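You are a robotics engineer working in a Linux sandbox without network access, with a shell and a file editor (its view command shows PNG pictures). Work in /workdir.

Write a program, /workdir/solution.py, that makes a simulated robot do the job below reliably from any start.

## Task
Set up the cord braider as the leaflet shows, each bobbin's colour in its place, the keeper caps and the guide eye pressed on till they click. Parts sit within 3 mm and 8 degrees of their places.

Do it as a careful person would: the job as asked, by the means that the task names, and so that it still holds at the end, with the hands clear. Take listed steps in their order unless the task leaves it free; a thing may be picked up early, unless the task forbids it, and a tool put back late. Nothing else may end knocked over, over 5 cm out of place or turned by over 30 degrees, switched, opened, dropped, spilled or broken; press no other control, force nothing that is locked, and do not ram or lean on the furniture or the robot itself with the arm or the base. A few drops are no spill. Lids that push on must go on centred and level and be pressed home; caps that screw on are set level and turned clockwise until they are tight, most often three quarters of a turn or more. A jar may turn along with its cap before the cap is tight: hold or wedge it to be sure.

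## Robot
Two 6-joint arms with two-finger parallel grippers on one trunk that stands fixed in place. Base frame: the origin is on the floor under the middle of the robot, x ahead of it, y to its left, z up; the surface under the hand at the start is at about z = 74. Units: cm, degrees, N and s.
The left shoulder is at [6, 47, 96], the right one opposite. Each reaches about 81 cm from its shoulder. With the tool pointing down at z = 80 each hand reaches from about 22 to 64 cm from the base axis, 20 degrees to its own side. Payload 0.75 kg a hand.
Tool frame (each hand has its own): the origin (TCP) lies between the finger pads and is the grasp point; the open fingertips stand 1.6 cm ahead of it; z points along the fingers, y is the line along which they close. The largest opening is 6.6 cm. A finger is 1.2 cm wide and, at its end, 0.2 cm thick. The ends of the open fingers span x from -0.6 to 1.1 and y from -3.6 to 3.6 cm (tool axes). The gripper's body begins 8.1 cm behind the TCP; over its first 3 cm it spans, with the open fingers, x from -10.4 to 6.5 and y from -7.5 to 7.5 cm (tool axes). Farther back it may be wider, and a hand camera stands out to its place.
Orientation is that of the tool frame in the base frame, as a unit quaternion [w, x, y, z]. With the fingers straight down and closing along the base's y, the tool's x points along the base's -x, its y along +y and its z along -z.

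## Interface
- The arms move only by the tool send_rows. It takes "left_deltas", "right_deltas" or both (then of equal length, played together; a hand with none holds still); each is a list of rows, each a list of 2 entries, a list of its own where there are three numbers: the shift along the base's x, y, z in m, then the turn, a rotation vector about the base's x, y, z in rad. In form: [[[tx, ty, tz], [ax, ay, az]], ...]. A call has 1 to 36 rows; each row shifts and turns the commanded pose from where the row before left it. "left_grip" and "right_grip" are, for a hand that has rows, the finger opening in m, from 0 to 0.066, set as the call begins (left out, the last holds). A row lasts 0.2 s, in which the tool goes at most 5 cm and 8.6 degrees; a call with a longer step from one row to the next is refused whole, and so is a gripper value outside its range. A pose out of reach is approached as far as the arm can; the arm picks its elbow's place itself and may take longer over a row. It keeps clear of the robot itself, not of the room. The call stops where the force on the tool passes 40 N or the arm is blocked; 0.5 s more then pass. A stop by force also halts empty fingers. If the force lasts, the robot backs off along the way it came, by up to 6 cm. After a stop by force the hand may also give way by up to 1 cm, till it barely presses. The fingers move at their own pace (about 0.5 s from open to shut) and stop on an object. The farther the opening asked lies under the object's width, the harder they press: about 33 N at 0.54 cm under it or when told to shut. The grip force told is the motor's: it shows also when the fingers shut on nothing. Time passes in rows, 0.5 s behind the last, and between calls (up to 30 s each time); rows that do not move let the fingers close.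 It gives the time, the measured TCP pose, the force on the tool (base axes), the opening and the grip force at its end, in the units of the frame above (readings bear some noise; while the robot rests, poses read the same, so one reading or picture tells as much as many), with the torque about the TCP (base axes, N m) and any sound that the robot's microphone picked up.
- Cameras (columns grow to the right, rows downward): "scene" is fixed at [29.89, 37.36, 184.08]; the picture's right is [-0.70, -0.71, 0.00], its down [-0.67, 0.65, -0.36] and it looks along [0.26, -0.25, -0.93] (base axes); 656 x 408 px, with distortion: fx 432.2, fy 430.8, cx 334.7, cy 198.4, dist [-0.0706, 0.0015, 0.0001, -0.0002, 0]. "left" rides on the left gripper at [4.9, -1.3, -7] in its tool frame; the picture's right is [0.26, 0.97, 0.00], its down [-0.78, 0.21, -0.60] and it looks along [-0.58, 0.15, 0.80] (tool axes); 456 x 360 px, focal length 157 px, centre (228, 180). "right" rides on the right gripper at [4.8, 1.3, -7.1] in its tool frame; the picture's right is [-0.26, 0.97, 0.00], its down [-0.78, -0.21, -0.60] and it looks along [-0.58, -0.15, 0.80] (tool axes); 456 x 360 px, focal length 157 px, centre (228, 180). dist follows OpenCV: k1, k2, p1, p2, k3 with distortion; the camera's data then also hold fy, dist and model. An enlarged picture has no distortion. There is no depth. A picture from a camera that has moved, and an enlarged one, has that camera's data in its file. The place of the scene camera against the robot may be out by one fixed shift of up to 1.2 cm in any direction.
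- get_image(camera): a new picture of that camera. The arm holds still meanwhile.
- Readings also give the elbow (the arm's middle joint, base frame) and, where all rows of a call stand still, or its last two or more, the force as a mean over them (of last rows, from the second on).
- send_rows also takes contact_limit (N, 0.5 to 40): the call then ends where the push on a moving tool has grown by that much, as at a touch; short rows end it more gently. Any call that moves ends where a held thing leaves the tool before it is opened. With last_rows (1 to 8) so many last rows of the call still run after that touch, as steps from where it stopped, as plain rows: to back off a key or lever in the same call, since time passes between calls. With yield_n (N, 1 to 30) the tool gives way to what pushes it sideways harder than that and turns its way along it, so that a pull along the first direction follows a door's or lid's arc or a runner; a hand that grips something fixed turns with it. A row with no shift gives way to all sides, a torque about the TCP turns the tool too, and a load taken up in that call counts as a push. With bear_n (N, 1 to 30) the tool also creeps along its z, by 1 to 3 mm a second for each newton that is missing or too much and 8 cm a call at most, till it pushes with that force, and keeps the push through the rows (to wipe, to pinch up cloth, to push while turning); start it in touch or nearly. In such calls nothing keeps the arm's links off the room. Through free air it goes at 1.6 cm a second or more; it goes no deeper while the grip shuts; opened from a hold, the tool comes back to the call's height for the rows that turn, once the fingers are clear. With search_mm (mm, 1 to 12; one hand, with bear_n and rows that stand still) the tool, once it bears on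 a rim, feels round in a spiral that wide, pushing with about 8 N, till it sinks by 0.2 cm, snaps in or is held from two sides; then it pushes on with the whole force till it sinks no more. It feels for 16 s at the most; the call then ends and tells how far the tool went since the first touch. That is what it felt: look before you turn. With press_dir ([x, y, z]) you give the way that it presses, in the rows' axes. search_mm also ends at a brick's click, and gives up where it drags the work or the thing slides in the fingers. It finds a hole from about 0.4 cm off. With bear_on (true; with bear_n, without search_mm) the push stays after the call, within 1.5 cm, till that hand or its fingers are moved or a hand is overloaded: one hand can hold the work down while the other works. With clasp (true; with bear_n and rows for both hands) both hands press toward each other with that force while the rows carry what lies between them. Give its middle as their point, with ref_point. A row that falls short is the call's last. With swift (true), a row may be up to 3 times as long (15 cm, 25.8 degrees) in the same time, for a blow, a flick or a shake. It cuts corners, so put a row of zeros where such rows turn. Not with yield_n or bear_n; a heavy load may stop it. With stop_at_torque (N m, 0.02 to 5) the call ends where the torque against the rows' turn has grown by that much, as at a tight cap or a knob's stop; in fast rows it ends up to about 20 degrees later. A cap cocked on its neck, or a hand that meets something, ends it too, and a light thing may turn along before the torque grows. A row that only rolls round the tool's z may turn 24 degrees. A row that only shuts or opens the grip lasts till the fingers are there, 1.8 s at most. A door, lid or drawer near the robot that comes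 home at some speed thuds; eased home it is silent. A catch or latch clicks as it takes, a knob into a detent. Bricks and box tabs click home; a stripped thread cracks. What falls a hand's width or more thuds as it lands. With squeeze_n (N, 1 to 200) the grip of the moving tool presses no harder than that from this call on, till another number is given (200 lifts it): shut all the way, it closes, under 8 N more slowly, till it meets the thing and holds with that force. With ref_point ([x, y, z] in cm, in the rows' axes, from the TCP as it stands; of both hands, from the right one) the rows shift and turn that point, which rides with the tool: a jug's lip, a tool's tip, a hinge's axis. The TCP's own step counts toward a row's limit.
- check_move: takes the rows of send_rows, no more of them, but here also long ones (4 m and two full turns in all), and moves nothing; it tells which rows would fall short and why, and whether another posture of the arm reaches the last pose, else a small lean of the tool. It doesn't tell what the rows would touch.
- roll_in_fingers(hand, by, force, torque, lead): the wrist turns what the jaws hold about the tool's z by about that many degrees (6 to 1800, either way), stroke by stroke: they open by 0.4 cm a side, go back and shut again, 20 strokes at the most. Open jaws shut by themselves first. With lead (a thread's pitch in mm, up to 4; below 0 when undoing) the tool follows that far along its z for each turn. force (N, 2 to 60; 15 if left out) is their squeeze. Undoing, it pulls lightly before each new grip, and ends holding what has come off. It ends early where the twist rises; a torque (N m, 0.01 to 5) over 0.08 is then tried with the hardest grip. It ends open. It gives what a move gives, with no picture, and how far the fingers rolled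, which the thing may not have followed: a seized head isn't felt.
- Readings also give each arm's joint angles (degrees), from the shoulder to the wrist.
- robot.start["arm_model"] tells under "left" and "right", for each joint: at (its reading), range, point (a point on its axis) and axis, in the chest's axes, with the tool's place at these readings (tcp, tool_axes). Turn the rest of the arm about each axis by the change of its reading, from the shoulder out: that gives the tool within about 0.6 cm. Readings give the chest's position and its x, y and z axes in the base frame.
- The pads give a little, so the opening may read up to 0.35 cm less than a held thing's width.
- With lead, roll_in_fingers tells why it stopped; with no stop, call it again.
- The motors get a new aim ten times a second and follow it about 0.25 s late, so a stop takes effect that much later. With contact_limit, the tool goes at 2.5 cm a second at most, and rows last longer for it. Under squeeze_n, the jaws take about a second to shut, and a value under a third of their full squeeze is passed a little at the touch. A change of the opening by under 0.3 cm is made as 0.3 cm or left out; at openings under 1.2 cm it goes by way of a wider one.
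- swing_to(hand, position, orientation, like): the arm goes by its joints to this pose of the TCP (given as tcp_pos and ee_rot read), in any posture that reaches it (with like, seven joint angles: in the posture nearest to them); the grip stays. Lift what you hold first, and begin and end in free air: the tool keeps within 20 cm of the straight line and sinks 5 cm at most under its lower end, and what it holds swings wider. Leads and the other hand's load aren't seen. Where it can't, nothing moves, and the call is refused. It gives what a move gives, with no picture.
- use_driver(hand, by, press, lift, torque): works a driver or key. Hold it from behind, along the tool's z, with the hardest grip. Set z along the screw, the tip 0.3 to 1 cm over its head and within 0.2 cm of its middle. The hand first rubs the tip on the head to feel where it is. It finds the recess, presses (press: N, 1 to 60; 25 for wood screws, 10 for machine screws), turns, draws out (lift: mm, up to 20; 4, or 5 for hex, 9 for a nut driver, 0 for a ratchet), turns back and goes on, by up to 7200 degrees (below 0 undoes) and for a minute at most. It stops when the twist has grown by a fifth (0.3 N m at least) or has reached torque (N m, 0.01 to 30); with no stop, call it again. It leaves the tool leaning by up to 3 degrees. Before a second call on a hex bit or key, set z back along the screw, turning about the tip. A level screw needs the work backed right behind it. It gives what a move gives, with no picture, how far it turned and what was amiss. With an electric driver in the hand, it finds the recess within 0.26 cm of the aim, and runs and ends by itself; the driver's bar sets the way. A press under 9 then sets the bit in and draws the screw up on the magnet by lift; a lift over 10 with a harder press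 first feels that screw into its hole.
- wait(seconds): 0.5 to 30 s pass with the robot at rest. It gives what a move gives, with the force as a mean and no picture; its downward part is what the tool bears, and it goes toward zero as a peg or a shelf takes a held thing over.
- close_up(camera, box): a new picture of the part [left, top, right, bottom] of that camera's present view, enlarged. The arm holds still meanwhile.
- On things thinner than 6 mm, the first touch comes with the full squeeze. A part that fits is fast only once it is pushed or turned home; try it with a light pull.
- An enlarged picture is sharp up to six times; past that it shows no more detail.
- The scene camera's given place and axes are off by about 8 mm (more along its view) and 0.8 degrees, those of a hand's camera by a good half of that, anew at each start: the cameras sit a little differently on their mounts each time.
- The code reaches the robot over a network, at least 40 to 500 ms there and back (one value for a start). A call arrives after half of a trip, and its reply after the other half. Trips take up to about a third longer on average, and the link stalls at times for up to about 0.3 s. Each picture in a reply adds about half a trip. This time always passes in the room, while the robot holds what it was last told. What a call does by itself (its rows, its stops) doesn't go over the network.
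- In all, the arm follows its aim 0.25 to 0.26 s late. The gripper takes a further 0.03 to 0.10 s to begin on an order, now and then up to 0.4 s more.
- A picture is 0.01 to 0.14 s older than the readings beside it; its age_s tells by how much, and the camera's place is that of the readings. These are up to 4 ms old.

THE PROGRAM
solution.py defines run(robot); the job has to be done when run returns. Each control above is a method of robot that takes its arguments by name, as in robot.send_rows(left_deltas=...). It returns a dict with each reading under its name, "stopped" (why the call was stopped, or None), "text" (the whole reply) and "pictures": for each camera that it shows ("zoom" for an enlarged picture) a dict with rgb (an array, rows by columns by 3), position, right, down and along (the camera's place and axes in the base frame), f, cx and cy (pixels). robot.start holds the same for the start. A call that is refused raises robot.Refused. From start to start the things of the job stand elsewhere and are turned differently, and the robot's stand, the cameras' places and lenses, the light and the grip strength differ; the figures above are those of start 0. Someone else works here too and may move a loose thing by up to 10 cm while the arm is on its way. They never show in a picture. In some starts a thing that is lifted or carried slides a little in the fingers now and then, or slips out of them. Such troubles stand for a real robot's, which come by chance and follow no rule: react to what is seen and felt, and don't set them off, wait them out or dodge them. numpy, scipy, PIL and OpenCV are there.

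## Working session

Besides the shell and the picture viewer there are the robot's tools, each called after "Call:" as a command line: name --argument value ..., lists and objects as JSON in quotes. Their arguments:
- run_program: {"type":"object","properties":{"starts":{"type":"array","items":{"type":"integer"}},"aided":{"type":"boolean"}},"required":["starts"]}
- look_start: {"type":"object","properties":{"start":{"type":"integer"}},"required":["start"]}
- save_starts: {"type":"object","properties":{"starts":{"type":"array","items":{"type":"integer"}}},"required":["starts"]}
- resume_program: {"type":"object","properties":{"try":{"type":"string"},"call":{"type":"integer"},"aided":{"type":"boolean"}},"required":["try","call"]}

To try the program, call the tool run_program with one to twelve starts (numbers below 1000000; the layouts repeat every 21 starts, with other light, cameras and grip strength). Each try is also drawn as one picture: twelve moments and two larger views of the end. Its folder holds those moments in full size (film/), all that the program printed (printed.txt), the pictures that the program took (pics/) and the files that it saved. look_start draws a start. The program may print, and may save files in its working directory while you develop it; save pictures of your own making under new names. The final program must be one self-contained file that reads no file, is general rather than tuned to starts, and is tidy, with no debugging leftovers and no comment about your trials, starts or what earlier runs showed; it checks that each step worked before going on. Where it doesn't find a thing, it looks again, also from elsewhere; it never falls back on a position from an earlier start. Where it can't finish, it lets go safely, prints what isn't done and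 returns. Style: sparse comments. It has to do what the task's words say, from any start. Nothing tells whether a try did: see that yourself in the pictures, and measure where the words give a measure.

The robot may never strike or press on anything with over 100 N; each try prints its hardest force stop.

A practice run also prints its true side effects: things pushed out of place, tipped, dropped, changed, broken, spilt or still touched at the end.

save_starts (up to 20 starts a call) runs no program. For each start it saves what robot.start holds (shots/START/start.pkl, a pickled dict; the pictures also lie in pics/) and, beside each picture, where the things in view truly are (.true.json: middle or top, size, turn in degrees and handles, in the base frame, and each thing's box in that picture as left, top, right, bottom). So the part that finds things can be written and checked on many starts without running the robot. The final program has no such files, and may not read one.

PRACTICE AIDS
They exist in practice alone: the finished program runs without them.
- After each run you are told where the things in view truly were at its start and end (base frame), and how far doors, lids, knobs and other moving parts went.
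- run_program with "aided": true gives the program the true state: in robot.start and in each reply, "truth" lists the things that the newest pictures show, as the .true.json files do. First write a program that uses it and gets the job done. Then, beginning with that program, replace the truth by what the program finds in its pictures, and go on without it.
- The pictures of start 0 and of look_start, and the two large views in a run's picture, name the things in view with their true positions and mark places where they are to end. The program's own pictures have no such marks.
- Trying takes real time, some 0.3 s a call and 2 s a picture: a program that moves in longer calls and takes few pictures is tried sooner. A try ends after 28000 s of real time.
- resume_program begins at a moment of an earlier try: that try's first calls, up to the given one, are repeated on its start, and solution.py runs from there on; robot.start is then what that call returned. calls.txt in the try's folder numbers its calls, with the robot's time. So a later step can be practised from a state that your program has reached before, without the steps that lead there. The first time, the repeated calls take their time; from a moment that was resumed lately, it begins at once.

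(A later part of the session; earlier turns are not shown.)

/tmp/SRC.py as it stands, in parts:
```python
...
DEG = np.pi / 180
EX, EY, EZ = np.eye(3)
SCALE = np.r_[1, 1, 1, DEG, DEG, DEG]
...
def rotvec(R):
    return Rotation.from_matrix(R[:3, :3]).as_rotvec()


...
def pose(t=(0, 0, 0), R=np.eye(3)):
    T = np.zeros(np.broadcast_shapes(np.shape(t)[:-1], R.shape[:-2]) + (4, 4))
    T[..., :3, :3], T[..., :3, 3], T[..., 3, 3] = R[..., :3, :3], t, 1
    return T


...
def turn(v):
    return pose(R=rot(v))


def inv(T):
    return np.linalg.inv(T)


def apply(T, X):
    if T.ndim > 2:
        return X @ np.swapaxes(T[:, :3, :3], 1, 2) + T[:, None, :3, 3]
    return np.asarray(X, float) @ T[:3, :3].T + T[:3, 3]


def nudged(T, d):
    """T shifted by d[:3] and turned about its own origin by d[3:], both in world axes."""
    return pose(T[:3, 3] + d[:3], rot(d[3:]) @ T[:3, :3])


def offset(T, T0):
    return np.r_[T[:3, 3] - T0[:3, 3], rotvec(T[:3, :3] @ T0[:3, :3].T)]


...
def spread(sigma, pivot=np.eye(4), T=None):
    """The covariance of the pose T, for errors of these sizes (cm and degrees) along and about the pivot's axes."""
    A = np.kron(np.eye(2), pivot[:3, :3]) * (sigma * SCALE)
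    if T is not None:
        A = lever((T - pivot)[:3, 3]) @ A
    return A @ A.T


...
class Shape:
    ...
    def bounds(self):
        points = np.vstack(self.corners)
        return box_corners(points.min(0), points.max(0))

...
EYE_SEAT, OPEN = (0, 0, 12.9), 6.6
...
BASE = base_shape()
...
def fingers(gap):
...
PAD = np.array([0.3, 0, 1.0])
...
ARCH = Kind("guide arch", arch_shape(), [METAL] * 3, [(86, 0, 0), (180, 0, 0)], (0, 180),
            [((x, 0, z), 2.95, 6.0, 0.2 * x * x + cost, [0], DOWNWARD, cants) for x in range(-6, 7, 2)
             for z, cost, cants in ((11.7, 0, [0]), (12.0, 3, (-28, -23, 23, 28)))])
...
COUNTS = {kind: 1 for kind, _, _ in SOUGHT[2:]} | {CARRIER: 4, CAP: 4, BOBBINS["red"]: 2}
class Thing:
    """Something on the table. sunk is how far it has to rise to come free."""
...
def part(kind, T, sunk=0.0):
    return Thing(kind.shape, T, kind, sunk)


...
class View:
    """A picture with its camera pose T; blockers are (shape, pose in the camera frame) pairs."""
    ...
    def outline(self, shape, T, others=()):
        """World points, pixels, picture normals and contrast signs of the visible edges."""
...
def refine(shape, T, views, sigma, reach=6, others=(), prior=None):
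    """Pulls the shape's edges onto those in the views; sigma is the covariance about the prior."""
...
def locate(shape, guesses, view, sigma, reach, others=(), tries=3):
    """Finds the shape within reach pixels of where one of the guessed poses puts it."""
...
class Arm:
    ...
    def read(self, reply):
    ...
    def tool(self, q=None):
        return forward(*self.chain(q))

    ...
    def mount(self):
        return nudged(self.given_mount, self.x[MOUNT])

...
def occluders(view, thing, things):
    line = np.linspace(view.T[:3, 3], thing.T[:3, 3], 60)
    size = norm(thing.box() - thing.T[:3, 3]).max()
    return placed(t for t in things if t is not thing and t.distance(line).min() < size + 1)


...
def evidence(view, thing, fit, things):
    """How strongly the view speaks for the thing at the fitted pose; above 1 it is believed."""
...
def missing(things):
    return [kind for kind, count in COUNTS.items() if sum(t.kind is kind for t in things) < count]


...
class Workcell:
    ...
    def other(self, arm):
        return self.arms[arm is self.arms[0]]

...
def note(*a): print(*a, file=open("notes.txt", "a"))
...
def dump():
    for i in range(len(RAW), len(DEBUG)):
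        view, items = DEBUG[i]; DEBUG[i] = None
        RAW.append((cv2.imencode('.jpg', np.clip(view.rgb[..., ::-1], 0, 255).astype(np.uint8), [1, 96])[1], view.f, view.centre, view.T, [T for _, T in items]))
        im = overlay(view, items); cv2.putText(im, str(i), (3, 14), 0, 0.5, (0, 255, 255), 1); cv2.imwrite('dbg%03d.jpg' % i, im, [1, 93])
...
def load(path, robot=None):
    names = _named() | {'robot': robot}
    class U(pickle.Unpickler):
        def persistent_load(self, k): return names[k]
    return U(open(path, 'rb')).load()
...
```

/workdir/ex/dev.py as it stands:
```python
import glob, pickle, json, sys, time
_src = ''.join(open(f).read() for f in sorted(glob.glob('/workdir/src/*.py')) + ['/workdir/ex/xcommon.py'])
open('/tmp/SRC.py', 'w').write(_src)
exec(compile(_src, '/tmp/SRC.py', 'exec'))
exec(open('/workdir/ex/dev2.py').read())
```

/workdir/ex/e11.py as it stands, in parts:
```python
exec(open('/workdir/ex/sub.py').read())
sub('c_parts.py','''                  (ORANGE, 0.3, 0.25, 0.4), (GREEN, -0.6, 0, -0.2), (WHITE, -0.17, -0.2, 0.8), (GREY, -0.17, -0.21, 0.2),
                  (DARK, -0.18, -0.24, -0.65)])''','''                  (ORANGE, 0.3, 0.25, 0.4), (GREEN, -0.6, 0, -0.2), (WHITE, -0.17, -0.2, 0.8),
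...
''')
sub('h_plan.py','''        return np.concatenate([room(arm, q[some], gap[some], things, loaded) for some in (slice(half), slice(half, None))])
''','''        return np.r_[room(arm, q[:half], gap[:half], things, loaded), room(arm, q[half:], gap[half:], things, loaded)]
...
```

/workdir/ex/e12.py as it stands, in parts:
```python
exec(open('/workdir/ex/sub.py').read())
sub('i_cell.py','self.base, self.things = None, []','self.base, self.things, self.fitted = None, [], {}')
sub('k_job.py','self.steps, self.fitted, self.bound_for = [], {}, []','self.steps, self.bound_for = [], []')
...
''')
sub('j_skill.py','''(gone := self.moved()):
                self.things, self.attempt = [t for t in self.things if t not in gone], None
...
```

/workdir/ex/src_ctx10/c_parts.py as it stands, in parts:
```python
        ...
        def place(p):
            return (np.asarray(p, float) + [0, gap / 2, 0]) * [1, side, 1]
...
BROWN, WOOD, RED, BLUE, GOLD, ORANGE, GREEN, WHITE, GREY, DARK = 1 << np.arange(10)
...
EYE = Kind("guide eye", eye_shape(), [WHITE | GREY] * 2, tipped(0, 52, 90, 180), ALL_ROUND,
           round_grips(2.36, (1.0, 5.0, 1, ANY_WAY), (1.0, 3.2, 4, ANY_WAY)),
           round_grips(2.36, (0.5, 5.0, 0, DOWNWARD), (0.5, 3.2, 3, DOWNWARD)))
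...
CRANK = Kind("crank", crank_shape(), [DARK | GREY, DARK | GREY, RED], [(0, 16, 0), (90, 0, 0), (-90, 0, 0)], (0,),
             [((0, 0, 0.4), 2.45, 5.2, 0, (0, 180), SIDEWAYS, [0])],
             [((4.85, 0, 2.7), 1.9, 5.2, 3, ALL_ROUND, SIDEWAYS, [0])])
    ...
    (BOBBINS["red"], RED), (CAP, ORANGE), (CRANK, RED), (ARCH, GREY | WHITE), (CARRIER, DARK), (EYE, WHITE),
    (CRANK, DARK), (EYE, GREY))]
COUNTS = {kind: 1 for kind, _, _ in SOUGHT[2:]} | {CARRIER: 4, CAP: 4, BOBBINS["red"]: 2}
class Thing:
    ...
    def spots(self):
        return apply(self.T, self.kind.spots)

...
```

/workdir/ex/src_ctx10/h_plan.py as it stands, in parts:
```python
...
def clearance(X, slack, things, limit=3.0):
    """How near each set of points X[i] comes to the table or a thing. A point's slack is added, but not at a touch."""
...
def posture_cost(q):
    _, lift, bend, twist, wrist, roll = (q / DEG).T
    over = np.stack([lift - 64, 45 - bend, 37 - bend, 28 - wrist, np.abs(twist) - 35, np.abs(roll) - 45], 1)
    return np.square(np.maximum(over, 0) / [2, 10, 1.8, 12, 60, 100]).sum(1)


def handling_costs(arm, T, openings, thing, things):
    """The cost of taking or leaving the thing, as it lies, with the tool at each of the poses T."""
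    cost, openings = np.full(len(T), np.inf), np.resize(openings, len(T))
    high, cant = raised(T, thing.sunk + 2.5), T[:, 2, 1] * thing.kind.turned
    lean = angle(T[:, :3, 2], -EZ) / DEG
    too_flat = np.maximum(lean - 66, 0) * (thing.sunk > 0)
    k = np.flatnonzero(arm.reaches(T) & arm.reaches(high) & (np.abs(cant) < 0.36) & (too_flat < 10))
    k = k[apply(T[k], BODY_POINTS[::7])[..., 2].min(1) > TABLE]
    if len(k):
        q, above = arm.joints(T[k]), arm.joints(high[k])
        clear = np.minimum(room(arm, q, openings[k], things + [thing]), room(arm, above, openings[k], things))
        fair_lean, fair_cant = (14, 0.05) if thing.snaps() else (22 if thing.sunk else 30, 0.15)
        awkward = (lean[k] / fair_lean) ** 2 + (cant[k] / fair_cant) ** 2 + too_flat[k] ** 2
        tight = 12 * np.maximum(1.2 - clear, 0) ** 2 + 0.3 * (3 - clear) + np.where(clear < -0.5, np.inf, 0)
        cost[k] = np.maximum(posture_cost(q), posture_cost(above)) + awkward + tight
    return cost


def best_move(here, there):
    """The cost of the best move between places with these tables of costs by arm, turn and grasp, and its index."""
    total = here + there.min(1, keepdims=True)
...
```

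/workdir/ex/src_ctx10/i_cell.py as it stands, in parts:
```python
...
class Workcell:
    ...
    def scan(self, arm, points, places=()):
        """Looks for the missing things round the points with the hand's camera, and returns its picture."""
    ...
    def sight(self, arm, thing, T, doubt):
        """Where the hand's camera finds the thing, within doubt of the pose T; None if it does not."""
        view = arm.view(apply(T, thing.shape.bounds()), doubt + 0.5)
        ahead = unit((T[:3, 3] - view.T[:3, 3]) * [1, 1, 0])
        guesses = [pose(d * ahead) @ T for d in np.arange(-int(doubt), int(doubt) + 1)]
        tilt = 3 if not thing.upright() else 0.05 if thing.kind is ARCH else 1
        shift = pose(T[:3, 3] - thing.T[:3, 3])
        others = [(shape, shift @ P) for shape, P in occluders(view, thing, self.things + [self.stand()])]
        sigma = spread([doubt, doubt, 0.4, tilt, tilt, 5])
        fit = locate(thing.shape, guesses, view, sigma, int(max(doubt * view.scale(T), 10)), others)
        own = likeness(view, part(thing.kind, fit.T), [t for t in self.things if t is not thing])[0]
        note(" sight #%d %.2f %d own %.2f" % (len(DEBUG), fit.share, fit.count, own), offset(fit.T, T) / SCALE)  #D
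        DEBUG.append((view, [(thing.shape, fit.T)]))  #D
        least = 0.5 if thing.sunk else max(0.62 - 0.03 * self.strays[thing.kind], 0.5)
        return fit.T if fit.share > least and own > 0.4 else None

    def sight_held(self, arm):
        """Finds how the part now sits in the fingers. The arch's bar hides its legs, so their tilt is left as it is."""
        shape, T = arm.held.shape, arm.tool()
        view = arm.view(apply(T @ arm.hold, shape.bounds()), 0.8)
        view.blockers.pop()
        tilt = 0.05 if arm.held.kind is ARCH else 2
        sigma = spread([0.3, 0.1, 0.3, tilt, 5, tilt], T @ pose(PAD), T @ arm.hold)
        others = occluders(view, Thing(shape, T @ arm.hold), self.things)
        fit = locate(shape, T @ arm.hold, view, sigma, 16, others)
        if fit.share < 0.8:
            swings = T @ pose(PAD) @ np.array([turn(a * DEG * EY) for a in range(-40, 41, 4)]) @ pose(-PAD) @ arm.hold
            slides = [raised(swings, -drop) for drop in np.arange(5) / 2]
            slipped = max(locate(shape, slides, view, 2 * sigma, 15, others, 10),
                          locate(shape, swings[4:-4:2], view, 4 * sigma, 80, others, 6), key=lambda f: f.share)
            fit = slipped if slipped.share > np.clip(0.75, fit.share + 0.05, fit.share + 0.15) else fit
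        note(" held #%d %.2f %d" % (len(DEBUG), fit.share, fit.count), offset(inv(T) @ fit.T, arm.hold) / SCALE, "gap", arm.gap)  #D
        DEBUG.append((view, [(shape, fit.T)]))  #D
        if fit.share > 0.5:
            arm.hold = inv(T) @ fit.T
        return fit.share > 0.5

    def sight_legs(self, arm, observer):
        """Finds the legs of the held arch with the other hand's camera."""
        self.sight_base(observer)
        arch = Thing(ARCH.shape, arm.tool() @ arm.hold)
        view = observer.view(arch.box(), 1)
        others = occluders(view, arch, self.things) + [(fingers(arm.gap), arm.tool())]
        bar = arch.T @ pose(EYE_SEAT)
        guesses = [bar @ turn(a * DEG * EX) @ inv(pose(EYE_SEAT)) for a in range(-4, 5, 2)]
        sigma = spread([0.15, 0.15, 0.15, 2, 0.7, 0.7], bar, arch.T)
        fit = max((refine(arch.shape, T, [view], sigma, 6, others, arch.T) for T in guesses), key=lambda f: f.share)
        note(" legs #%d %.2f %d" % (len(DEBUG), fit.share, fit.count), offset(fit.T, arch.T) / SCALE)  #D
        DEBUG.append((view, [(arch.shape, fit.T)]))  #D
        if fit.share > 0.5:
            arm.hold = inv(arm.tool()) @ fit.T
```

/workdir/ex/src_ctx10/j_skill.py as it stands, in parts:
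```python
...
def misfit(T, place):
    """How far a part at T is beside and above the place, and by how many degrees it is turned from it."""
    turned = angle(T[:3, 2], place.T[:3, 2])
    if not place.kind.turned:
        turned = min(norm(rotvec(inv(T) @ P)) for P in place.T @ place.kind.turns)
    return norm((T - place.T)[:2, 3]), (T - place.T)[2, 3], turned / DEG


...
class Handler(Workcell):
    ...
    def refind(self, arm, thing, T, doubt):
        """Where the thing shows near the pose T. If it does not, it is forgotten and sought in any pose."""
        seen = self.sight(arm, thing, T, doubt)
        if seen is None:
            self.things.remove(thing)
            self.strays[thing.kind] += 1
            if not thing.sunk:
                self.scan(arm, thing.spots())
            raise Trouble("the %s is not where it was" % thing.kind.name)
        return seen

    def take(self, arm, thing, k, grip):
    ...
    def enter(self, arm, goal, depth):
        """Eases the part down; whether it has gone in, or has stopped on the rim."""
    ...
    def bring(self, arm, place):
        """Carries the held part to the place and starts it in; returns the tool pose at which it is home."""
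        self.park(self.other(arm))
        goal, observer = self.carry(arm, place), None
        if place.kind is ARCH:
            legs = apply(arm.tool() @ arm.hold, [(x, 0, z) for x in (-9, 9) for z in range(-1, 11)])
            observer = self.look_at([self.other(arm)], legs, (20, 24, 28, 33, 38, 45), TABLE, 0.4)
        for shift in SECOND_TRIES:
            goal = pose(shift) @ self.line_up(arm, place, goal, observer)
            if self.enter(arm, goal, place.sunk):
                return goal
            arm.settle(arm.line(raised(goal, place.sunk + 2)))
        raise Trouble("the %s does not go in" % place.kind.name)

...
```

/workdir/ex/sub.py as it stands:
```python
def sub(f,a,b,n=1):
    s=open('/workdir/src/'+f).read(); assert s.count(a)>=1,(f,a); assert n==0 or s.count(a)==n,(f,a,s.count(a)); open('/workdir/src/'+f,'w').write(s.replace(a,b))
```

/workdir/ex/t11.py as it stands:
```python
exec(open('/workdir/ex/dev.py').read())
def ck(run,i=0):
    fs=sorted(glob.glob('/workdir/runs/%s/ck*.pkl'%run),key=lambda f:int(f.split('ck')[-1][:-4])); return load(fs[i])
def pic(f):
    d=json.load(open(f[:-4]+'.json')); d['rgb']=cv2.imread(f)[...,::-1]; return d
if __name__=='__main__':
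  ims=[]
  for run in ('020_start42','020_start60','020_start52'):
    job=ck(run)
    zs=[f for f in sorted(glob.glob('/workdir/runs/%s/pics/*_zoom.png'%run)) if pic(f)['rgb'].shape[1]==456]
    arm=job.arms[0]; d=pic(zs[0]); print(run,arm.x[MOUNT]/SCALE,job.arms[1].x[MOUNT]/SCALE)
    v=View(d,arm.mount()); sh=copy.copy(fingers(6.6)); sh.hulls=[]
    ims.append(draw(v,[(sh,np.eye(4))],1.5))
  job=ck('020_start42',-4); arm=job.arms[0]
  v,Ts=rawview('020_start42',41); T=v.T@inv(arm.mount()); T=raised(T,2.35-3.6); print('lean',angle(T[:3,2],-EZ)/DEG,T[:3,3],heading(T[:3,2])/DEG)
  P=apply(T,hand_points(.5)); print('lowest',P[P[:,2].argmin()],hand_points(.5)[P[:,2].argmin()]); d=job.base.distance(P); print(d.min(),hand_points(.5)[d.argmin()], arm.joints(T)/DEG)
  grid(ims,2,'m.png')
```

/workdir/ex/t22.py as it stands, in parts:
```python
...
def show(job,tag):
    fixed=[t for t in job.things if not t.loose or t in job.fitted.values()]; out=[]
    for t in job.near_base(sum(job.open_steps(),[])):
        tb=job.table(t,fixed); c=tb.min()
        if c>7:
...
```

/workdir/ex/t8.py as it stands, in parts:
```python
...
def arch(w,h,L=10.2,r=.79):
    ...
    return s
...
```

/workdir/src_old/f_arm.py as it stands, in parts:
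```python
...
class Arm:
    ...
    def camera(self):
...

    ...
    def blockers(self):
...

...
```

```bash
cd /workdir; cat ex/u4.py; cat ex/dev2.py | head -40; awk '/guide arch/{p=1} /guide eye/{p=0} p' runs/038_start233/notes.txt | grep -v '^    go' | cut -c1-150 | head -60
```

```text
__name__='x'; exec(open('/workdir/ex/t11.py').read())
def cases():
    for f in sorted(glob.glob('/workdir/runs/02[5-8]*/notes.txt')+glob.glob('/workdir/runs/03[08]*/notes.txt')):
        on=False; run=f.split('/')[3]; ckn=0; last=None
        for l in open(f):
            if l.startswith('CK'): ckn=int(l.split()[1])
            if re.match(r'(left|right) ',l): on='arch' in l; hand=l.split()[0]
            if l.startswith(('CK','rake')): on=False
            if not on: continue
            if l.startswith(' held'):
                v=[float(x) for x in re.findall(r'-?\d+\.\d*',l)]; last=(int(l.split()[1][1:]),v[-1],v[1:7])
            if l.startswith(' legs'): yield run,ckn,hand,last,int(l.split()[1][1:])
out=[]
for run,ckn,hand,(h,gap,d),L in cases():
    try: job=load('/workdir/runs/%s/ck%d.pkl'%(run,ckn))
    except Exception as e: print(run,e); continue
    arm=job.arms[hand=='right']; raw=pickle.load(open('/workdir/runs/%s/raw.pkl'%run,'rb'))
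    things=[(t.shape is BASE and 'base' or t.kind and t.kind.name,t.T) for t in job.things if t.kind is not ARCH]
    out.append((run,h,L,gap,d,arm.mount(),job.other(arm).mount(),raw[h],raw[L],things))
pickle.dump(out,open('/workdir/ex/archcases.pkl','wb')); print(len(out))
def draw(view, items, scale=1.5):
    im = cv2.resize(np.clip(view.rgb[..., ::-1], 0, 255).astype(np.uint8), None, fx=scale, fy=scale, interpolation=cv2.INTER_CUBIC)
    cols = [(0, 255, 0), (0, 0, 255), (255, 255, 0), (255, 0, 255), (0, 255, 255)]
    for k, (shape, T) in enumerate(items):
        for u in view.outline(shape, T)[1]:
            p = np.round((u + 0.5) * scale - 0.5).astype(int)
            im[p[1]:p[1] + 1 + (scale > 1.6), p[0]:p[0] + 1 + (scale > 1.6)] = cols[k % 5]
    return im
def grid(ims, cols, name):
    h = max(i.shape[0] for i in ims); w = max(i.shape[1] for i in ims)
    M = np.zeros(((len(ims) + cols - 1) // cols * h, cols * w, 3), np.uint8)
    for k, i in enumerate(ims): M[k // cols * h:k // cols * h + i.shape[0], k % cols * w:k % cols * w + i.shape[1]] = i
    cv2.imwrite('/workdir/pics/' + name, M)
def surveys(pat='*'):
    for d in sorted(glob.glob('/workdir/runs/%s/survey.png' % pat)):
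        d = d[:-11]
        if d[-11:-8] in ('009', '011', '012', '013', '014'): continue
        B, T, f, truth = pickle.load(open(d + '/frame.pkl', 'rb')); rgb = cv2.imread(d + '/survey.png')[..., ::-1]
        yield d.split('/')[-1], View(dict(rgb=rgb, f=f, cx=rgb.shape[1] / 2, cy=rgb.shape[0] / 2), T), B, truth
def rawview(run, i):
    jpg, f, c, T, Ts = pickle.load(open('/workdir/runs/%s/raw.pkl' % run, 'rb'))[i]
    return View(dict(rgb=cv2.imdecode(jpg, 1)[..., ::-1], f=f[0], cx=c[0] + .5, cy=c[1] + .5), T), Ts
def lookview(run, n):
    f, T, B = pickle.load(open('/workdir/runs/%s/rawlook%d.pkl' % (run, n), 'rb')); rgb = cv2.imread('/workdir/runs/%s/rawlook%d.jpg' % (run, n))[..., ::-1]
    return View(dict(rgb=rgb, f=f[0], cx=rgb.shape[1] / 2, cy=rgb.shape[0] / 2), T), B
KINDS = {'bobbin carrier': CARRIER, 'keeper cap': CAP, 'ceramic guide eye': EYE, 'guide arch': ARCH, 'hand crank': CRANK, 'carrier holder': CARRIER_HOLDER} | {c + ' cord bobbin': k for c, k in BOBBINS.items()}
def from_truth(truth):
    out = []
    for t in truth:
        if t['name'] not in KINDS: continue
        k = KINDS[t['name']]; T = pose(t['centre'], rot(t['yaw'] * DEG * EZ) @ rot(t['tilt'] * DEG * EY)) @ pose(-k.shape.bounds().mean(0))
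        out.append(part(k, T, {ARCH: 3.4, CRANK: 1.6}.get(k, 0)))
        if k in (ARCH, CRANK): out.append(part(ARCH_HOLDER if k is ARCH else CRANK_HOLDER, T))
    return out
left guide arch [60.63 26.36 74.57] -> [48.2  -3.79 78.7 ] lean 30 t 1018.7
 sight #70 0.84 242 own 0.94 [ 0.15  0.01  0.01 -0.   -0.02  0.1 ]
 sight #71 0.92 259 own 0.91 [-0.   -0.05 -0.   -0.01 -0.01 -0.08]
 sight #72 0.92 280 own 0.85 [ 0.01 -0.01  0.01 -0.02 -0.02 -0.07]
 at grasp [ 0.   -0.02 -0.04  0.09 -0.1  -0.18]
 gap 2.98 2.95
 held #73 0.69 258 [ 0.2  -0.19 -0.17 -0.03  0.29 -0.04] gap 2.98
 base 0.89 393 [ 0.05 -0.13  0.03 -0.12 -0.12 -0.06]
 held #74 0.79 254 [ 0.65  0.03 -0.21 -0.06 -0.29 -0.02] gap 2.98
 base 0.89 531 [-0.1   0.01 -0.01  0.16  0.22  0.04]
 legs #75 0.88 396 [ 0.49 -0.52 -0.07  0.24 -1.56  0.37]
   creep [0.01 0.05 4.3 ] rot 0.4 aim [-0.19 -0.13 -0.8 ] F [ 1.81 -1.01 -1.85] gap 2.96
   creep [-0.07  0.03  4.28] rot 0.3 aim [ 0.01  0.01 -0.94] F [-1.83  2.43 -3.  ] gap 2.96
   creep [-0.06 -0.12  3.2 ] rot 0.3 aim [0.1  0.19 0.04] F [ 5.66 -7.05 -1.02] gap 2.96
   creep [-0.01 -0.02  3.21] rot 0.2 aim [0.13 0.3  0.34] F [  8.77 -10.77  -0.6 ] gap 2.96
   enter [ 0.04 -0.11  3.19] rot 1.2 aim [ 0.04  0.36 -0.89] F [ 3.9  -5.23  1.59] gap 2.96
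   enter [ 0.03 -0.06  3.18] rot 1.1 aim [-0.01  0.43 -2.36] F [-3.82  4.16  2.4 ] gap 2.96
   enter [ 0.07 -0.1   3.17] rot 1.2 aim [-0.06  0.5  -2.92] F [-6.47  7.44  5.7 ] gap 2.96
 base 0.90 413 [-0.06 -0.   -0.03  0.    0.1  -0.02]
 held #76 0.70 249 [ 0.17 -0.18 -0.23 -0.01  0.35  0.04] gap 2.94
 base 0.90 532 [-0.09 -0.04 -0.19 -0.07  0.11  0.17]
 legs #77 0.68 399 [ 1.29 -0.25 -0.23 -0.35 -4.6  -1.42]
 base 0.89 407 [ 0.04 -0.01  0.03  0.04 -0.11  0.01]
 held #78 0.87 244 [-0.37  0.03  0.13 -0.38 -0.24 -0.4 ] gap 2.94
 base 0.90 535 [-0.05 -0.03 -0.14 -0.05  0.01  0.09]
 legs #79 0.63 398 [-0.06 -0.17 -0.21 -1.13  0.19  0.33]
   creep [-0.09  0.02  4.05] rot 0.7 aim [ 0.13  0.05 -0.54] F [-4.38  4.97 -4.3 ] gap 2.94
   creep [ 0.08 -0.08  4.41] rot 0.1 aim [ 0.02  0.18 -0.59] F [-3.36  3.92 -3.25] gap 2.94
   creep [ 0.03 -0.17  2.72] rot 0.5 aim [-0.15  0.47  0.28] F [ 5.91 -7.38 -0.68] gap 2.94
   creep [-0.05 -0.16  2.68] rot 0.5 aim [-0.08  0.67  0.64] F [  8.09 -10.38  -0.12] gap 2.94
   creep [-0.53  0.4   2.64] rot 2.4 aim [-0.07  0.82  0.76] F [ 7.38 -9.4  -1.79] gap 2.88
   enter [-0.18  0.38  1.98] rot 1.3 aim [-0.25  0.74  0.41] F [  8.48 -10.54  -0.48] gap 2.85
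   home [-0.12  0.44 -0.77] rot 1.4 aim [-0.44  0.82  0.65] F [  9.85 -12.37  -1.16] gap 2.78
   relaxed [-0.22  0.42 -0.42] rot 1.4 aim [-0.31  0.81  1.  ] F [ 6.28 -7.82 -3.56] gap 2.77
 base 0.90 248 [ 0.   -0.09  0.02 -0.04  0.02  0.02]
 sight #80 0.37 265 own 0.21 [ 0.69 -0.41  0.46  0.   -0.    3.96]
TROUBLE the guide arch is not where it was t 1127.4
LOOK 2 missing [] tipped [('guide arch', array([62.42, -1.9 , 78.65]), np.float64(0.19))] t 1141.6
LOOK 3 missing ['guide arch'] tipped [] t 1185.2
LOOK 4 missing ['guide arch'] tipped [] t 1232.7
LOOK 5 missing ['guide arch'] tipped [] t 1278.2
LOOK 6 missing ['guide arch'] tipped [] t 1294.5
LOOK 7 missing ['guide arch'] tipped [] t 1310.3
LOOK 8 missing ['guide arch'] tipped [] t 1355.7
LOOK 9 missing ['guide arch'] tipped [] t 1398.2
LOOK 10 missing ['guide arch'] tipped [] t 1410.5
LOOK 11 missing ['guide arch'] tipped [] t 1456.3
LOOK 12 missing ['guide arch'] tipped [] t 1481.6
LOOK 13 missing ['guide arch'] tipped [] t 1497.6
LOOK 14 missing ['guide arch'] tipped [] t 1511.7
LOOK 15 missing ['guide arch'] tipped [] t 1524.6
CK 563
TROUBLE the guide arch is not to be found t 1531.2
LOOK 16 missing [] tipped [('guide arch', array([62.41, -1.93, 78.7 ]), np.float64(0.19))] t 1534.2
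LOOK 17 missing ['guide arch'] tipped [] t 1577.8
LOOK 18 missing ['guide arch'] tipped [] t 1625.3
LOOK 19 missing ['guide arch'] tipped [] t 1669.6
LOOK 20 missing ['guide arch'] tipped [] t 1683.1
LOOK 21 missing [] tipped [('guide arch', array([62.19, -1.94, 79.09]), np.float64(0.19))] t 1698.9
CK 619
```

```bash
cd /workdir; cat > ex/u7.py <<'E'
__name__='x'; exec(open('/workdir/ex/t11.py').read())
def cases():
    for f in sorted(glob.glob('/workdir/runs/02[5-8]*/notes.txt')+glob.glob('/workdir/runs/03[08]*/notes.txt')):
        on=False; run=f.split('/')[3]; ckn=0; seq=[]
        for l in open(f):
            if l.startswith('CK'): ckn=int(l.split()[1])
            if re.match(r'(left|right) ',l): on='arch' in l; hand=l.split()[0]; seq=[]
            if l.startswith(('CK','rake')): on=False
            if not on: continue
            if l.startswith(' held'):
                v=[float(x) for x in re.findall(r'-?\d+\.\d*',l)]; seq.append((int(l.split()[1][1:]),v[-1],v[1:7]))
            if l.startswith(' legs'): yield run,ckn,hand,seq,int(l.split()[1][1:]); on=False
out=[]
for run,ckn,hand,seq,L in cases():
    try: job=load('/workdir/runs/%s/ck%d.pkl'%(run,ckn))
    except Exception as e: print(run,e); continue
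    arm=job.arms[hand=='right']; raw=pickle.load(open('/workdir/runs/%s/raw.pkl'%run,'rb'))
    things=[(t.shape is BASE and 'base' or t.kind and t.kind.name,t.T) for t in job.things if t.kind is not ARCH]
    out.append((run,[(h,gap,d,raw[h]) for h,gap,d in seq],arm.mount(),job.other(arm).mount(),raw[L],things))
pickle.dump(out,open('/workdir/ex/archseq.pkl','wb')); print(len(out))
E
python ex/u7.py
cat > ex/u8.py <<'E'
__name__='x'; exec(open('/workdir/ex/t11.py').read())
K={k.name:k for k in COUNTS}
def mk(r):
    jpg,f,c,T,Ts=r; return View(dict(rgb=cv2.imdecode(jpg,1)[...,::-1],f=f[0],cx=c[0]+.5,cy=c[1]+.5),T),Ts[0]
def rel(A,B):
    P=inv(B@pose(EYE_SEAT))@A@pose(EYE_SEAT); return np.r_[P[:3,3],rotvec(P)/DEG]
def new(view,T,hold,others,tilt):
    shape=ARCH.shape; expected=T@hold
    sigma = spread([0.3, 0.1, 0.3, tilt, 5, tilt], T @ pose(PAD), expected)
    fit = refine(shape, expected, [view], sigma, 10, others)
    found = locate(shape, expected, view, sigma, 16, others)
    back = refine(shape, found.T@pose(-rel(found.T,expected)[0]*EX), [view], sigma, 5, others, expected)
    return fit,back,found
for run,seq,M,M2,rl,th in pickle.load(open('/workdir/ex/archseq.pkl','rb')):
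    things=[Thing(BASE,T) if n=='base' else part(K[n],T) for n,T in th if n]
    hold0=None
    for h,gap,d,r in seq:
        v,Th=mk(r); v.blockers=[(fingers(round(gap,1)),inv(M))]; T=v.T@inv(M)
        if hold0 is None: hold=hold0=nudged(inv(T)@Th,-np.array(d)*SCALE)
        others=occluders(v,Thing(ARCH.shape,T@hold),things)
        fits=new(v,T,hold,others,float(sys.argv[1]))
        print(run[9:],h,'old x%+.2f'%rel(Th,T@hold0)[0],'|',' | '.join('%.2f x%+.2f z%+.2f p%+.1f'%(f.share,*rel(f.T,T@hold0)[[0,2,4]]) for f in fits),flush=True)
        best=max(fits[:2],key=lambda f:f.share); best=fits[2] if fits[2].share>best.share+.05 else best
        hold=inv(T)@best.T
E
python ex/u8.py 0.05
```

```text
40
105 115 old x+0.03 | 0.97 x+0.03 z+0.06 p-1.0 | 0.97 x+0.02 z+0.06 p-1.0 | 0.97 x+0.03 z+0.06 p-1.0
105 116 old x-0.03 | 0.98 x-0.03 z+0.07 p-1.1 | 0.98 x-0.03 z+0.07 p-1.1 | 0.98 x-0.03 z+0.07 p-1.1
108 85 old x-0.11 | 0.88 x-0.10 z+0.10 p-1.2 | 0.88 x-0.10 z+0.10 p-1.2 | 0.88 x-0.10 z+0.10 p-1.2
108 86 old x-0.06 | 0.83 x-0.05 z+0.08 p-1.1 | 0.82 x-0.05 z+0.08 p-1.1 | 0.83 x-0.05 z+0.08 p-1.1
111 91 old x-0.06 | 0.84 x-0.06 z+0.12 p-1.4 | 0.84 x-0.06 z+0.12 p-1.4 | 0.84 x-0.06 z+0.12 p-1.4
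111 92 old x-0.04 | 0.89 x-0.05 z-0.43 p-1.7 | 0.90 x-0.05 z-0.43 p-1.7 | 0.89 x-0.05 z-0.43 p-1.8
112 105 old x-0.02 | 0.98 x-0.02 z-0.00 p+0.2 | 0.98 x-0.02 z-0.00 p+0.2 | 0.98 x-0.02 z-0.00 p+0.2
112 106 old x-0.01 | 0.92 x-0.02 z-0.01 p+0.2 | 0.92 x-0.02 z-0.01 p+0.2 | 0.92 x-0.02 z-0.01 p+0.2
115 72 old x+0.07 | 1.00 x+0.07 z+0.17 p-1.0 | 1.00 x+0.07 z+0.17 p-1.0 | 0.99 x+0.07 z+0.17 p-1.0
115 73 old x+0.08 | 0.96 x+0.08 z+0.17 p-0.7 | 0.96 x+0.08 z+0.17 p-0.7 | 0.96 x+0.08 z+0.17 p-0.7
117 89 old x-0.04 | 0.95 x-0.05 z+0.14 p-0.1 | 0.95 x-0.05 z+0.14 p-0.1 | 0.95 x-0.05 z+0.14 p-0.1
117 90 old x-0.01 | 0.93 x-0.01 z+0.15 p-0.1 | 0.93 x-0.01 z+0.15 p-0.1 | 0.93 x-0.01 z+0.15 p-0.1
128 72 old x-0.27 | 0.74 x-0.27 z+0.13 p-1.0 | 0.74 x-0.27 z+0.13 p-1.0 | 0.74 x-0.26 z+0.13 p-1.0
128 73 old x-0.14 | 0.76 x-0.11 z+0.11 p-1.2 | 0.75 x-0.11 z+0.11 p-1.2 | 0.73 x-0.13 z+0.11 p-1.2
130 78 old x+0.02 | 0.93 x+0.01 z-0.02 p-0.0 | 0.94 x+0.01 z-0.02 p-0.0 | 0.93 x+0.01 z-0.02 p-0.0
130 79 old x-0.01 | 0.86 x-0.01 z+0.01 p-0.4 | 0.87 x-0.01 z+0.00 p-0.4 | 0.86 x-0.01 z+0.01 p-0.4
132 85 old x+0.02 | 0.84 x+0.02 z+0.05 p+2.2 | 0.83 x+0.02 z+0.05 p+2.2 | 0.82 x+0.03 z+0.05 p+2.2
132 86 old x+0.06 | 0.91 x+0.05 z+0.06 p+2.3 | 0.91 x+0.05 z+0.06 p+2.3 | 0.91 x+0.05 z+0.06 p+2.3
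135 93 old x+0.06 | 0.89 x+0.06 z-0.06 p-0.4 | 0.89 x+0.06 z-0.06 p-0.4 | 0.89 x+0.06 z-0.06 p-0.4
135 94 old x+0.07 | 0.91 x+0.07 z-0.08 p-0.5 | 0.92 x+0.07 z-0.08 p-0.5 | 0.93 x+0.07 z-0.08 p-0.5
140 87 old x+0.02 | 0.80 x+0.03 z+0.06 p+1.8 | 0.80 x+0.02 z+0.06 p+1.8 | 0.80 x+0.02 z+0.06 p+1.8
140 88 old x+0.02 | 0.94 x+0.02 z+0.06 p+2.2 | 0.94 x+0.02 z+0.06 p+2.2 | 0.94 x+0.02 z+0.06 p+2.2
153 85 old x-0.09 | 0.91 x-0.10 z+0.03 p-1.6 | 0.89 x-0.09 z+0.03 p-1.6 | 0.90 x-0.09 z+0.03 p-1.6
153 86 old x-0.06 | 0.98 x-0.05 z+0.01 p-1.9 | 0.98 x-0.05 z+0.01 p-1.9 | 0.98 x-0.05 z+0.01 p-1.9
130 78 old x-0.04 | 0.90 x-0.04 z-0.03 p+0.7 | 0.90 x-0.05 z-0.03 p+0.7 | 0.90 x-0.04 z-0.03 p+0.7
130 79 old x-0.07 | 0.85 x+0.31 z-0.04 p+1.0 | 0.86 x-0.07 z-0.05 p+0.8 | 0.86 x-0.07 z-0.05 p+0.8
148 99 old x+0.08 | 0.80 x+0.09 z-0.12 p-1.2 | 0.80 x+0.09 z-0.12 p-1.2 | 0.80 x+0.09 z-0.12 p-1.2
148 100 old x+0.06 | 0.43 x-0.46 z-0.25 p-3.2 | 0.90 x+0.06 z-1.10 p-0.9 | 0.91 x+0.06 z-1.10 p-0.9
149 75 old x-0.09 | 0.79 x-0.09 z+0.01 p+0.1 | 0.79 x-0.09 z+0.01 p+0.1 | 0.79 x-0.09 z+0.01 p+0.1
149 76 old x-0.05 | 0.91 x-0.04 z-0.02 p+0.0 | 0.91 x-0.04 z-0.02 p+0.0 | 0.91 x-0.05 z-0.02 p+0.0
151 79 old x-0.02 | 0.93 x-0.02 z+0.01 p+1.3 | 0.93 x-0.02 z+0.01 p+1.3 | 0.93 x-0.02 z+0.01 p+1.3
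151 80 old x-0.05 | 0.80 x-0.05 z-0.00 p+1.5 | 0.81 x-0.05 z-0.00 p+1.5 | 0.80 x-0.05 z-0.00 p+1.5
156 91 old x-0.72 | 0.91 x-0.70 z+0.04 p+2.9 | 0.90 x-0.70 z+0.05 p+2.9 | 0.91 x-0.78 z+0.04 p+2.8
156 92 old x-0.81 | 0.89 x-0.81 z+0.15 p+2.3 | 0.88 x-0.81 z+0.15 p+2.3 | 0.89 x-0.81 z+0.15 p+2.3
161 84 old x+0.02 | 0.81 x+0.03 z-0.02 p+0.2 | 0.81 x+0.03 z-0.02 p+0.2 | 0.81 x+0.03 z-0.02 p+0.2
161 85 old x+0.04 | 0.78 x+0.04 z-0.02 p+0.4 | 0.79 x+0.04 z-0.02 p+0.4 | 0.79 x+0.04 z-0.02 p+0.4
162 89 old x-0.01 | 0.96 x-0.01 z-0.02 p+1.7 | 0.96 x-0.01 z-0.02 p+1.7 | 0.96 x-0.01 z-0.02 p+1.7
162 90 old x+0.01 | 0.92 x+0.01 z-0.01 p+1.8 | 0.93 x+0.01 z-0.01 p+1.8 | 0.93 x+0.01 z-0.01 p+1.8
165 72 old x+0.03 | 0.74 x+0.03 z-0.08 p+0.7 | 0.74 x+0.03 z-0.08 p+0.7 | 0.75 x+0.03 z-0.08 p+0.7
165 73 old x+0.01 | 0.82 x-0.06 z-0.52 p+3.5 | 0.82 x-0.06 z-0.52 p+3.5 | 0.82 x-0.06 z-0.52 p+3.5
168 118 old x+0.12 | 0.93 x+0.10 z-0.03 p+0.7 | 0.94 x+0.10 z-0.03 p+0.7 | 0.94 x+0.10 z-0.03 p+0.7
168 119 old x+0.11 | 0.98 x+0.11 z-0.01 p+0.4 | 0.98 x+0.11 z-0.01 p+0.4 | 0.98 x+0.11 z-0.01 p+0.4
173 93 old x-0.01 | 0.94 x-0.01 z+0.19 p-1.4 | 0.94 x-0.01 z+0.19 p-1.4 | 0.94 x-0.01 z+0.19 p-1.4
173 94 old x-0.03 | 0.92 x-0.03 z+0.21 p-1.8 | 0.89 x-0.01 z+0.19 p-1.8 | 0.92 x-0.03 z+0.21 p-1.8
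174 86 old x-0.04 | 0.89 x-0.05 z+0.02 p-1.4 | 0.89 x-0.04 z+0.02 p-1.4 | 0.90 x-0.05 z+0.02 p-1.4
174 87 old x-0.06 | 0.89 x-0.06 z+0.04 p-1.5 | 0.89 x-0.05 z+0.04 p-1.5 | 0.89 x-0.06 z+0.04 p-1.5
175 103 old x+0.02 | 0.96 x+0.02 z-0.03 p+1.1 | 0.95 x+0.02 z-0.03 p+1.1 | 0.96 x+0.02 z-0.03 p+1.1
175 104 old x+0.01 | 0.94 x-0.02 z-0.43 p+1.0 | 0.93 x+0.00 z-0.43 p+1.0 | 0.93 x-0.01 z-0.43 p+1.0
176 72 old x+0.04 | 0.92 x+0.04 z+0.01 p-0.9 | 0.92 x+0.04 z+0.01 p-0.9 | 0.92 x+0.04 z+0.01 p-0.9
176 73 old x+0.04 | 0.94 x+0.04 z+0.00 p-1.1 | 0.94 x+0.05 z+0.00 p-1.1 | 0.94 x+0.05 z+0.00 p-1.1
178 73 old x+0.07 | 0.99 x+0.07 z+0.03 p+1.3 | 0.99 x+0.07 z+0.03 p+1.3 | 1.00 x+0.07 z+0.03 p+1.3
178 74 old x+0.07 | 0.98 x+0.07 z+0.06 p+1.4 | 0.98 x+0.07 z+0.06 p+1.4 | 0.98 x+0.07 z+0.06 p+1.4
179 82 old x+0.02 | 0.95 x+0.03 z+0.02 p+0.2 | 0.95 x+0.02 z+0.02 p+0.2 | 0.95 x+0.03 z+0.02 p+0.2
179 83 old x+0.00 | 0.88 x+0.00 z+0.02 p+0.5 | 0.89 x-0.00 z+0.02 p+0.5 | 0.89 x-0.00 z+0.02 p+0.5
180 83 old x-0.03 | 0.91 x-0.03 z+0.00 p+1.0 | 0.91 x-0.03 z-0.00 p+1.1 | 0.91 x-0.04 z-0.00 p+1.1
180 84 old x-0.03 | 0.92 x-0.03 z+0.01 p+1.2 | 0.91 x-0.03 z+0.01 p+1.1 | 0.91 x-0.03 z+0.01 p+1.1
184 79 old x+0.06 | 0.92 x+0.07 z-0.04 p-1.9 | 0.92 x+0.07 z-0.04 p-1.8 | 0.90 x+0.07 z-0.04 p-1.9
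184 80 old x+0.03 | 0.84 x+0.03 z-0.03 p-1.7 | 0.83 x+0.03 z-0.03 p-1.7 | 0.83 x+0.02 z-0.03 p-1.7
185 92 old x+0.36 | 0.90 x+0.38 z-0.26 p-1.5 | 0.90 x+0.30 z-0.25 p-1.4 | 0.88 x+0.32 z-0.26 p-1.5
185 93 old x+0.39 | 0.83 x+0.38 z-0.24 p-1.5 | 0.83 x+0.38 z-0.24 p-1.5 | 0.83 x+0.38 z-0.24 p-1.5
231 115 old x+0.16 | 0.88 x+0.15 z+0.03 p+0.6 | 0.89 x+0.15 z+0.04 p+0.7 | 0.89 x+0.15 z+0.04 p+0.7
231 116 old x+0.15 | 0.99 x+0.14 z+0.03 p+0.6 | 0.99 x+0.14 z+0.03 p+0.6 | 0.99 x+0.14 z+0.03 p+0.6
232 93 old x-0.05 | 0.64 x-0.04 z+0.00 p-1.5 | 0.64 x-0.05 z+0.01 p-1.5 | 0.63 x-0.05 z+0.01 p-1.5
232 94 old x-0.12 | 0.81 x-0.09 z+0.02 p-2.0 | 0.82 x-0.11 z+0.03 p-1.8 | 0.82 x-0.11 z+0.03 p-1.9
233 73 old x+0.19 | 0.69 x+0.18 z+0.01 p-0.2 | 0.68 x+0.18 z+0.01 p-0.2 | 0.69 x+0.19 z+0.01 p-0.2
233 74 old x+0.94 | 0.80 x+0.14 z-0.02 p-0.1 | 0.80 x+0.16 z-0.01 p-0.0 | 0.80 x+0.93 z+0.01 p+0.1
233 85 old x+0.07 | 0.86 x+0.02 z-0.13 p-0.0 | 0.86 x+0.06 z-0.10 p+0.1 | 0.85 x+0.07 z-0.10 p+0.2
233 86 old x+0.01 | 0.88 x+0.01 z-0.15 p-0.6 | 0.88 x+0.01 z-0.16 p-0.6 | 0.88 x+0.01 z-0.15 p-0.6
235 79 old x+0.00 | 0.90 x+0.01 z+0.00 p-1.3 | 0.90 x+0.01 z+0.00 p-1.3 | 0.90 x+0.01 z+0.00 p-1.3
235 80 old x+0.01 | 0.90 x+0.02 z+0.01 p-1.5 | 0.90 x+0.02 z+0.01 p-1.5 | 0.90 x+0.02 z+0.01 p-1.5
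236 89 old x+0.01 | 0.95 x+0.01 z+0.00 p-0.7 | 0.95 x+0.01 z+0.00 p-0.7 | 0.95 x+0.01 z+0.00 p-0.7
236 90 old x+0.02 | 0.92 x+0.02 z-0.02 p-0.8 | 0.92 x+0.02 z-0.02 p-0.8 | 0.93 x+0.02 z-0.02 p-0.8
237 85 old x-0.05 | 0.80 x-0.05 z+0.04 p-1.4 | 0.80 x-0.04 z+0.04 p-1.4 | 0.80 x-0.04 z+0.04 p-1.4
237 86 old x+0.00 | 0.94 x-0.01 z+0.02 p-1.7 | 0.91 x+0.00 z+0.01 p-1.8 | 0.92 x+0.00 z+0.01 p-1.8
238 95 old x+0.01 | 0.97 x+0.01 z+0.06 p-1.2 | 0.97 x+0.01 z+0.06 p-1.2 | 0.97 x+0.01 z+0.06 p-1.2
238 96 old x+0.02 | 0.93 x+0.02 z+0.04 p-1.2 | 0.93 x+0.02 z+0.04 p-1.2 | 0.93 x+0.02 z+0.04 p-1.2
239 75 old x-0.29 | 0.95 x-0.29 z-0.09 p-0.9 | 0.94 x-0.29 z-0.09 p-0.9 | 0.94 x-0.29 z-0.09 p-0.9
239 76 old x-0.27 | 0.95 x-0.27 z-0.07 p-0.8 | 0.95 x-0.28 z-0.07 p-0.8 | 0.95 x-0.27 z-0.07 p-0.8
240 92 old x-0.12 | 0.85 x-0.11 z+0.04 p-0.6 | 0.85 x-0.11 z+0.04 p-0.6 | 0.85 x-0.11 z+0.04 p-0.6
240 93 old x-0.05 | 0.70 x-0.07 z+0.14 p+0.7 | 0.75 x+0.24 z+0.45 p-0.1 | 0.72 x-1.17 z+0.48 p+0.1
```

```bash
cd /workdir; cat > /tmp/ed1.py <<'E'
exec(open('/workdir/ex/sub.py').read())
S='/workdir/src/'
sub(S+'c_parts.py','''    (CRANK, DARK), (EYE, GREY))]''','''    (CRANK, DARK))]''')
sub(S+'i_cell.py','''        least = 0.5 if thing.sunk else max(0.62 - 0.03 * self.strays[thing.kind], 0.5)
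        return''','''        least = 0.5 if thing.sunk or doubt < 2 else max(0.62 - 0.03 * self.strays[thing.kind], 0.5)
        return''')
sub(S+'i_cell.py','''        """Where the hand's camera finds the thing, within doubt of the pose T; None if it does not."""
        view = arm.view(apply(T, thing.shape.bounds()), doubt + 0.5)
''','''        """Where the hand's camera finds the thing, within doubt of the pose T; None if it does not.

        A pose that is known closely is kept if too little of the thing can show.
        """
        view = arm.view(apply(T, thing.shape.bounds()), doubt + 0.5)
''')
sub(S+'i_cell.py','''        sigma = spread([doubt, doubt, 0.4, tilt, tilt, 5])
''','''        if doubt < 1 and len(view.outline(thing.shape, T, others)[0]) < 50:
            note(" hidden")  #D
            return T
        sigma = spread([doubt, doubt, 0.4, tilt, tilt, 5])
''')
sub(S+'i_cell.py','''        shape, T = arm.held.shape, arm.tool()
        view = arm.view(apply(T @ arm.hold, shape.bounds()), 0.8)
        view.blockers.pop()
        tilt = 0.05 if arm.held.kind is ARCH else 2
        sigma = spread([0.3, 0.1, 0.3, tilt, 5, tilt], T @ pose(PAD), T @ arm.hold)
        others = occluders(view, Thing(shape, T @ arm.hold), self.things)
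        fit = locate(shape, T @ arm.hold, view, sigma, 16, others)
''','''        shape, T, expected = arm.held.shape, arm.tool(), arm.tool() @ arm.hold
        view = arm.view(apply(expected, shape.bounds()), 0.8)
        view.blockers.pop()
        tilt = 0.05 if arm.held.kind is ARCH else 2
        sigma = spread([0.3, 0.1, 0.3, tilt, 5, tilt], T @ pose(PAD), expected)
        others = occluders(view, Thing(shape, expected), self.things)
        fit = locate(shape, expected, view, sigma, 16, others)
''')
sub(S+'i_cell.py','''            fit = slipped if slipped.share > np.clip(0.75, fit.share + 0.05, fit.share + 0.15) else fit
''','''            fit = slipped if slipped.share > np.clip(0.75, fit.share + 0.05, fit.share + 0.15) else fit
        if arm.held.kind is ARCH:
            # The bar looks much the same all along, so a shift along it needs clear evidence.
            unshifted = fit.T @ pose(apply(inv(fit.T) @ expected, EYE_SEAT)[0] * EX)
            unshifted = refine(shape, unshifted, [view], sigma, 5, others, expected)
            fit = unshifted if unshifted.share > fit.share - 0.05 else fit
''')
sub(S+'i_cell.py','''        guesses = [bar @ turn(a * DEG * EX) @ inv(pose(EYE_SEAT)) for a in range(-4, 5, 2)]
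        sigma = spread([0.15, 0.15, 0.15, 2, 0.7, 0.7], bar, arch.T)
        fit = max((refine(arch.shape, T, [view], sigma, 6, others, arch.T) for T in guesses), key=lambda f: f.share)
''','''        guesses = [bar @ turn(a * DEG * EX) @ inv(pose(EYE_SEAT)) for a in sorted(range(-16, 17, 2), key=abs)]
        sigma = spread([0.15, 0.15, 0.15, 2, 0.7, 0.7], bar, arch.T)
        fit = max((refine(arch.shape, T, [view], sigma, 6, others, arch.T) for T in guesses[:5]), key=lambda f: f.share)
        if fit.share < 0.78:
            twisted = locate(arch.shape, guesses, view, 9 * sigma, 14, others, 12)
            note(" twisted %.2f %.2f" % (fit.share, twisted.share), offset(twisted.T, arch.T) / SCALE)  #D
            fit = twisted if twisted.share > fit.share + 0.08 else fit
''')
sub(S+'i_cell.py','''        """Finds the legs of the held arch with the other hand's camera."""''','''        """Finds the legs of the held arch with the other hand's camera, and returns the arch's pose."""''')
sub(S+'i_cell.py','''            arm.hold = inv(arm.tool()) @ fit.T

''','''            arm.hold = inv(arm.tool()) @ fit.T
        return arm.tool() @ arm.hold

''')
sub(S+'j_skill.py','''            if self.enter(arm, goal, place.sunk):
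                return goal
''','''            entered = self.enter(arm, goal, place.sunk)
            if entered and (not observer or misfit(self.sight_legs(arm, observer), place)[0] < 0.9):
                return goal
''')
sub(S+'j_skill.py','''                self.scan(arm, thing.spots())
''','''                self.scan(arm, thing.spots())
            if thing.kind not in missing(self.things):
                self.attempt = None
''')
sub(S+'h_plan.py','''        cost[k] = np.maximum(posture_cost(q), posture_cost(above)) + awkward + tight
''','''        cost[k] = np.maximum(posture_cost(q), posture_cost(above)) + awkward + tight
        if not thing.sunk:
            eyes = apply(T[k], arm.mount()[None, :3, 3] + [[0, 0, 0]]) + [0 * EZ, 6 * EZ]
            rays = np.linspace(eyes, thing.spots().mean(0), 12, axis=1)[:, :-1].reshape(len(k), -1, 3)
            cost[k] += 10 * (0.5 - np.maximum(clearance(rays, np.zeros(22), things, 0.5), -0.1))
''')
E
cat ex/sub.py; python /tmp/ed1.py; sed -i 's/arm.mount()\[None, :3, 3\] + \[\[0, 0, 0\]\])/arm.mount()[None, :3, 3])/' src/h_plan.py; grep -n "eyes" src/h_plan.py
```

```text
def sub(f,a,b,n=1):
    s=open('/workdir/src/'+f).read(); assert s.count(a)>=1,(f,a); assert n==0 or s.count(a)==n,(f,a,s.count(a)); open('/workdir/src/'+f,'w').write(s.replace(a,b))Traceback (most recent call last):
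  File "/tmp/ed1.py", line 3, in <module>
    sub(S+'c_parts.py','''    (CRANK, DARK), (EYE, GREY))]''','''    (CRANK, DARK))]''')
    ~~~^^^^^^^^^^^^^^^^^^^^^^^^^^^^^^^^^^^^^^^^^^^^^^^^^^^^^^^^^^^^^^^^^^^^^^^^^^^^^^^^^
  File "<string>", line 2, in sub
FileNotFoundError: [Errno 2] No such file or directory: '/workdir/src//workdir/src/c_parts.py'
```

```bash
cd /workdir; sed -i "s#^S='/workdir/src/'#S=''#; s#if thing.kind not in missing(self.things):#if thing.kind not in missing(self.things) and self.strays[thing.kind] == 1:#" /tmp/ed1.py; python /tmp/ed1.py; sed -i 's/arm.mount()\[None, :3, 3\] + \[\[0, 0, 0\]\])/arm.mount()[None, :3, 3])/' src/h_plan.py; grep -n "eyes" src/h_plan.py; cat runs/02[5-8]*/notes.txt runs/03[08]*/notes.txt | awk '/^ sight/ && $4<75 {print $3,$4,$6}' | sort -k2 -n | tr '\n' ';' | cut -c1-1500
```

```text
56:            eyes = apply(T[k], arm.mount()[None, :3, 3]) + [0 * EZ, 6 * EZ]
57:            rays = np.linspace(eyes, thing.spots().mean(0), 12, axis=1)[:, :-1].reshape(len(k), -1, 3)
0.00 0 0.00;0.00 0 0.00;0.00 0 0.00;0.00 0 0.00;0.00 0 0.00;0.00 0 0.00;0.00 0 0.00;0.00 0 0.00;0.00 0 0.00;0.00 0 0.00;0.00 0 0.00;0.00 0 0.00;0.10 21 0.00;0.70 23 1.00;0.01 30 0.00;0.79 38 1.00;0.04 39 0.00;0.78 46 1.00;0.02 63 0.00;
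```

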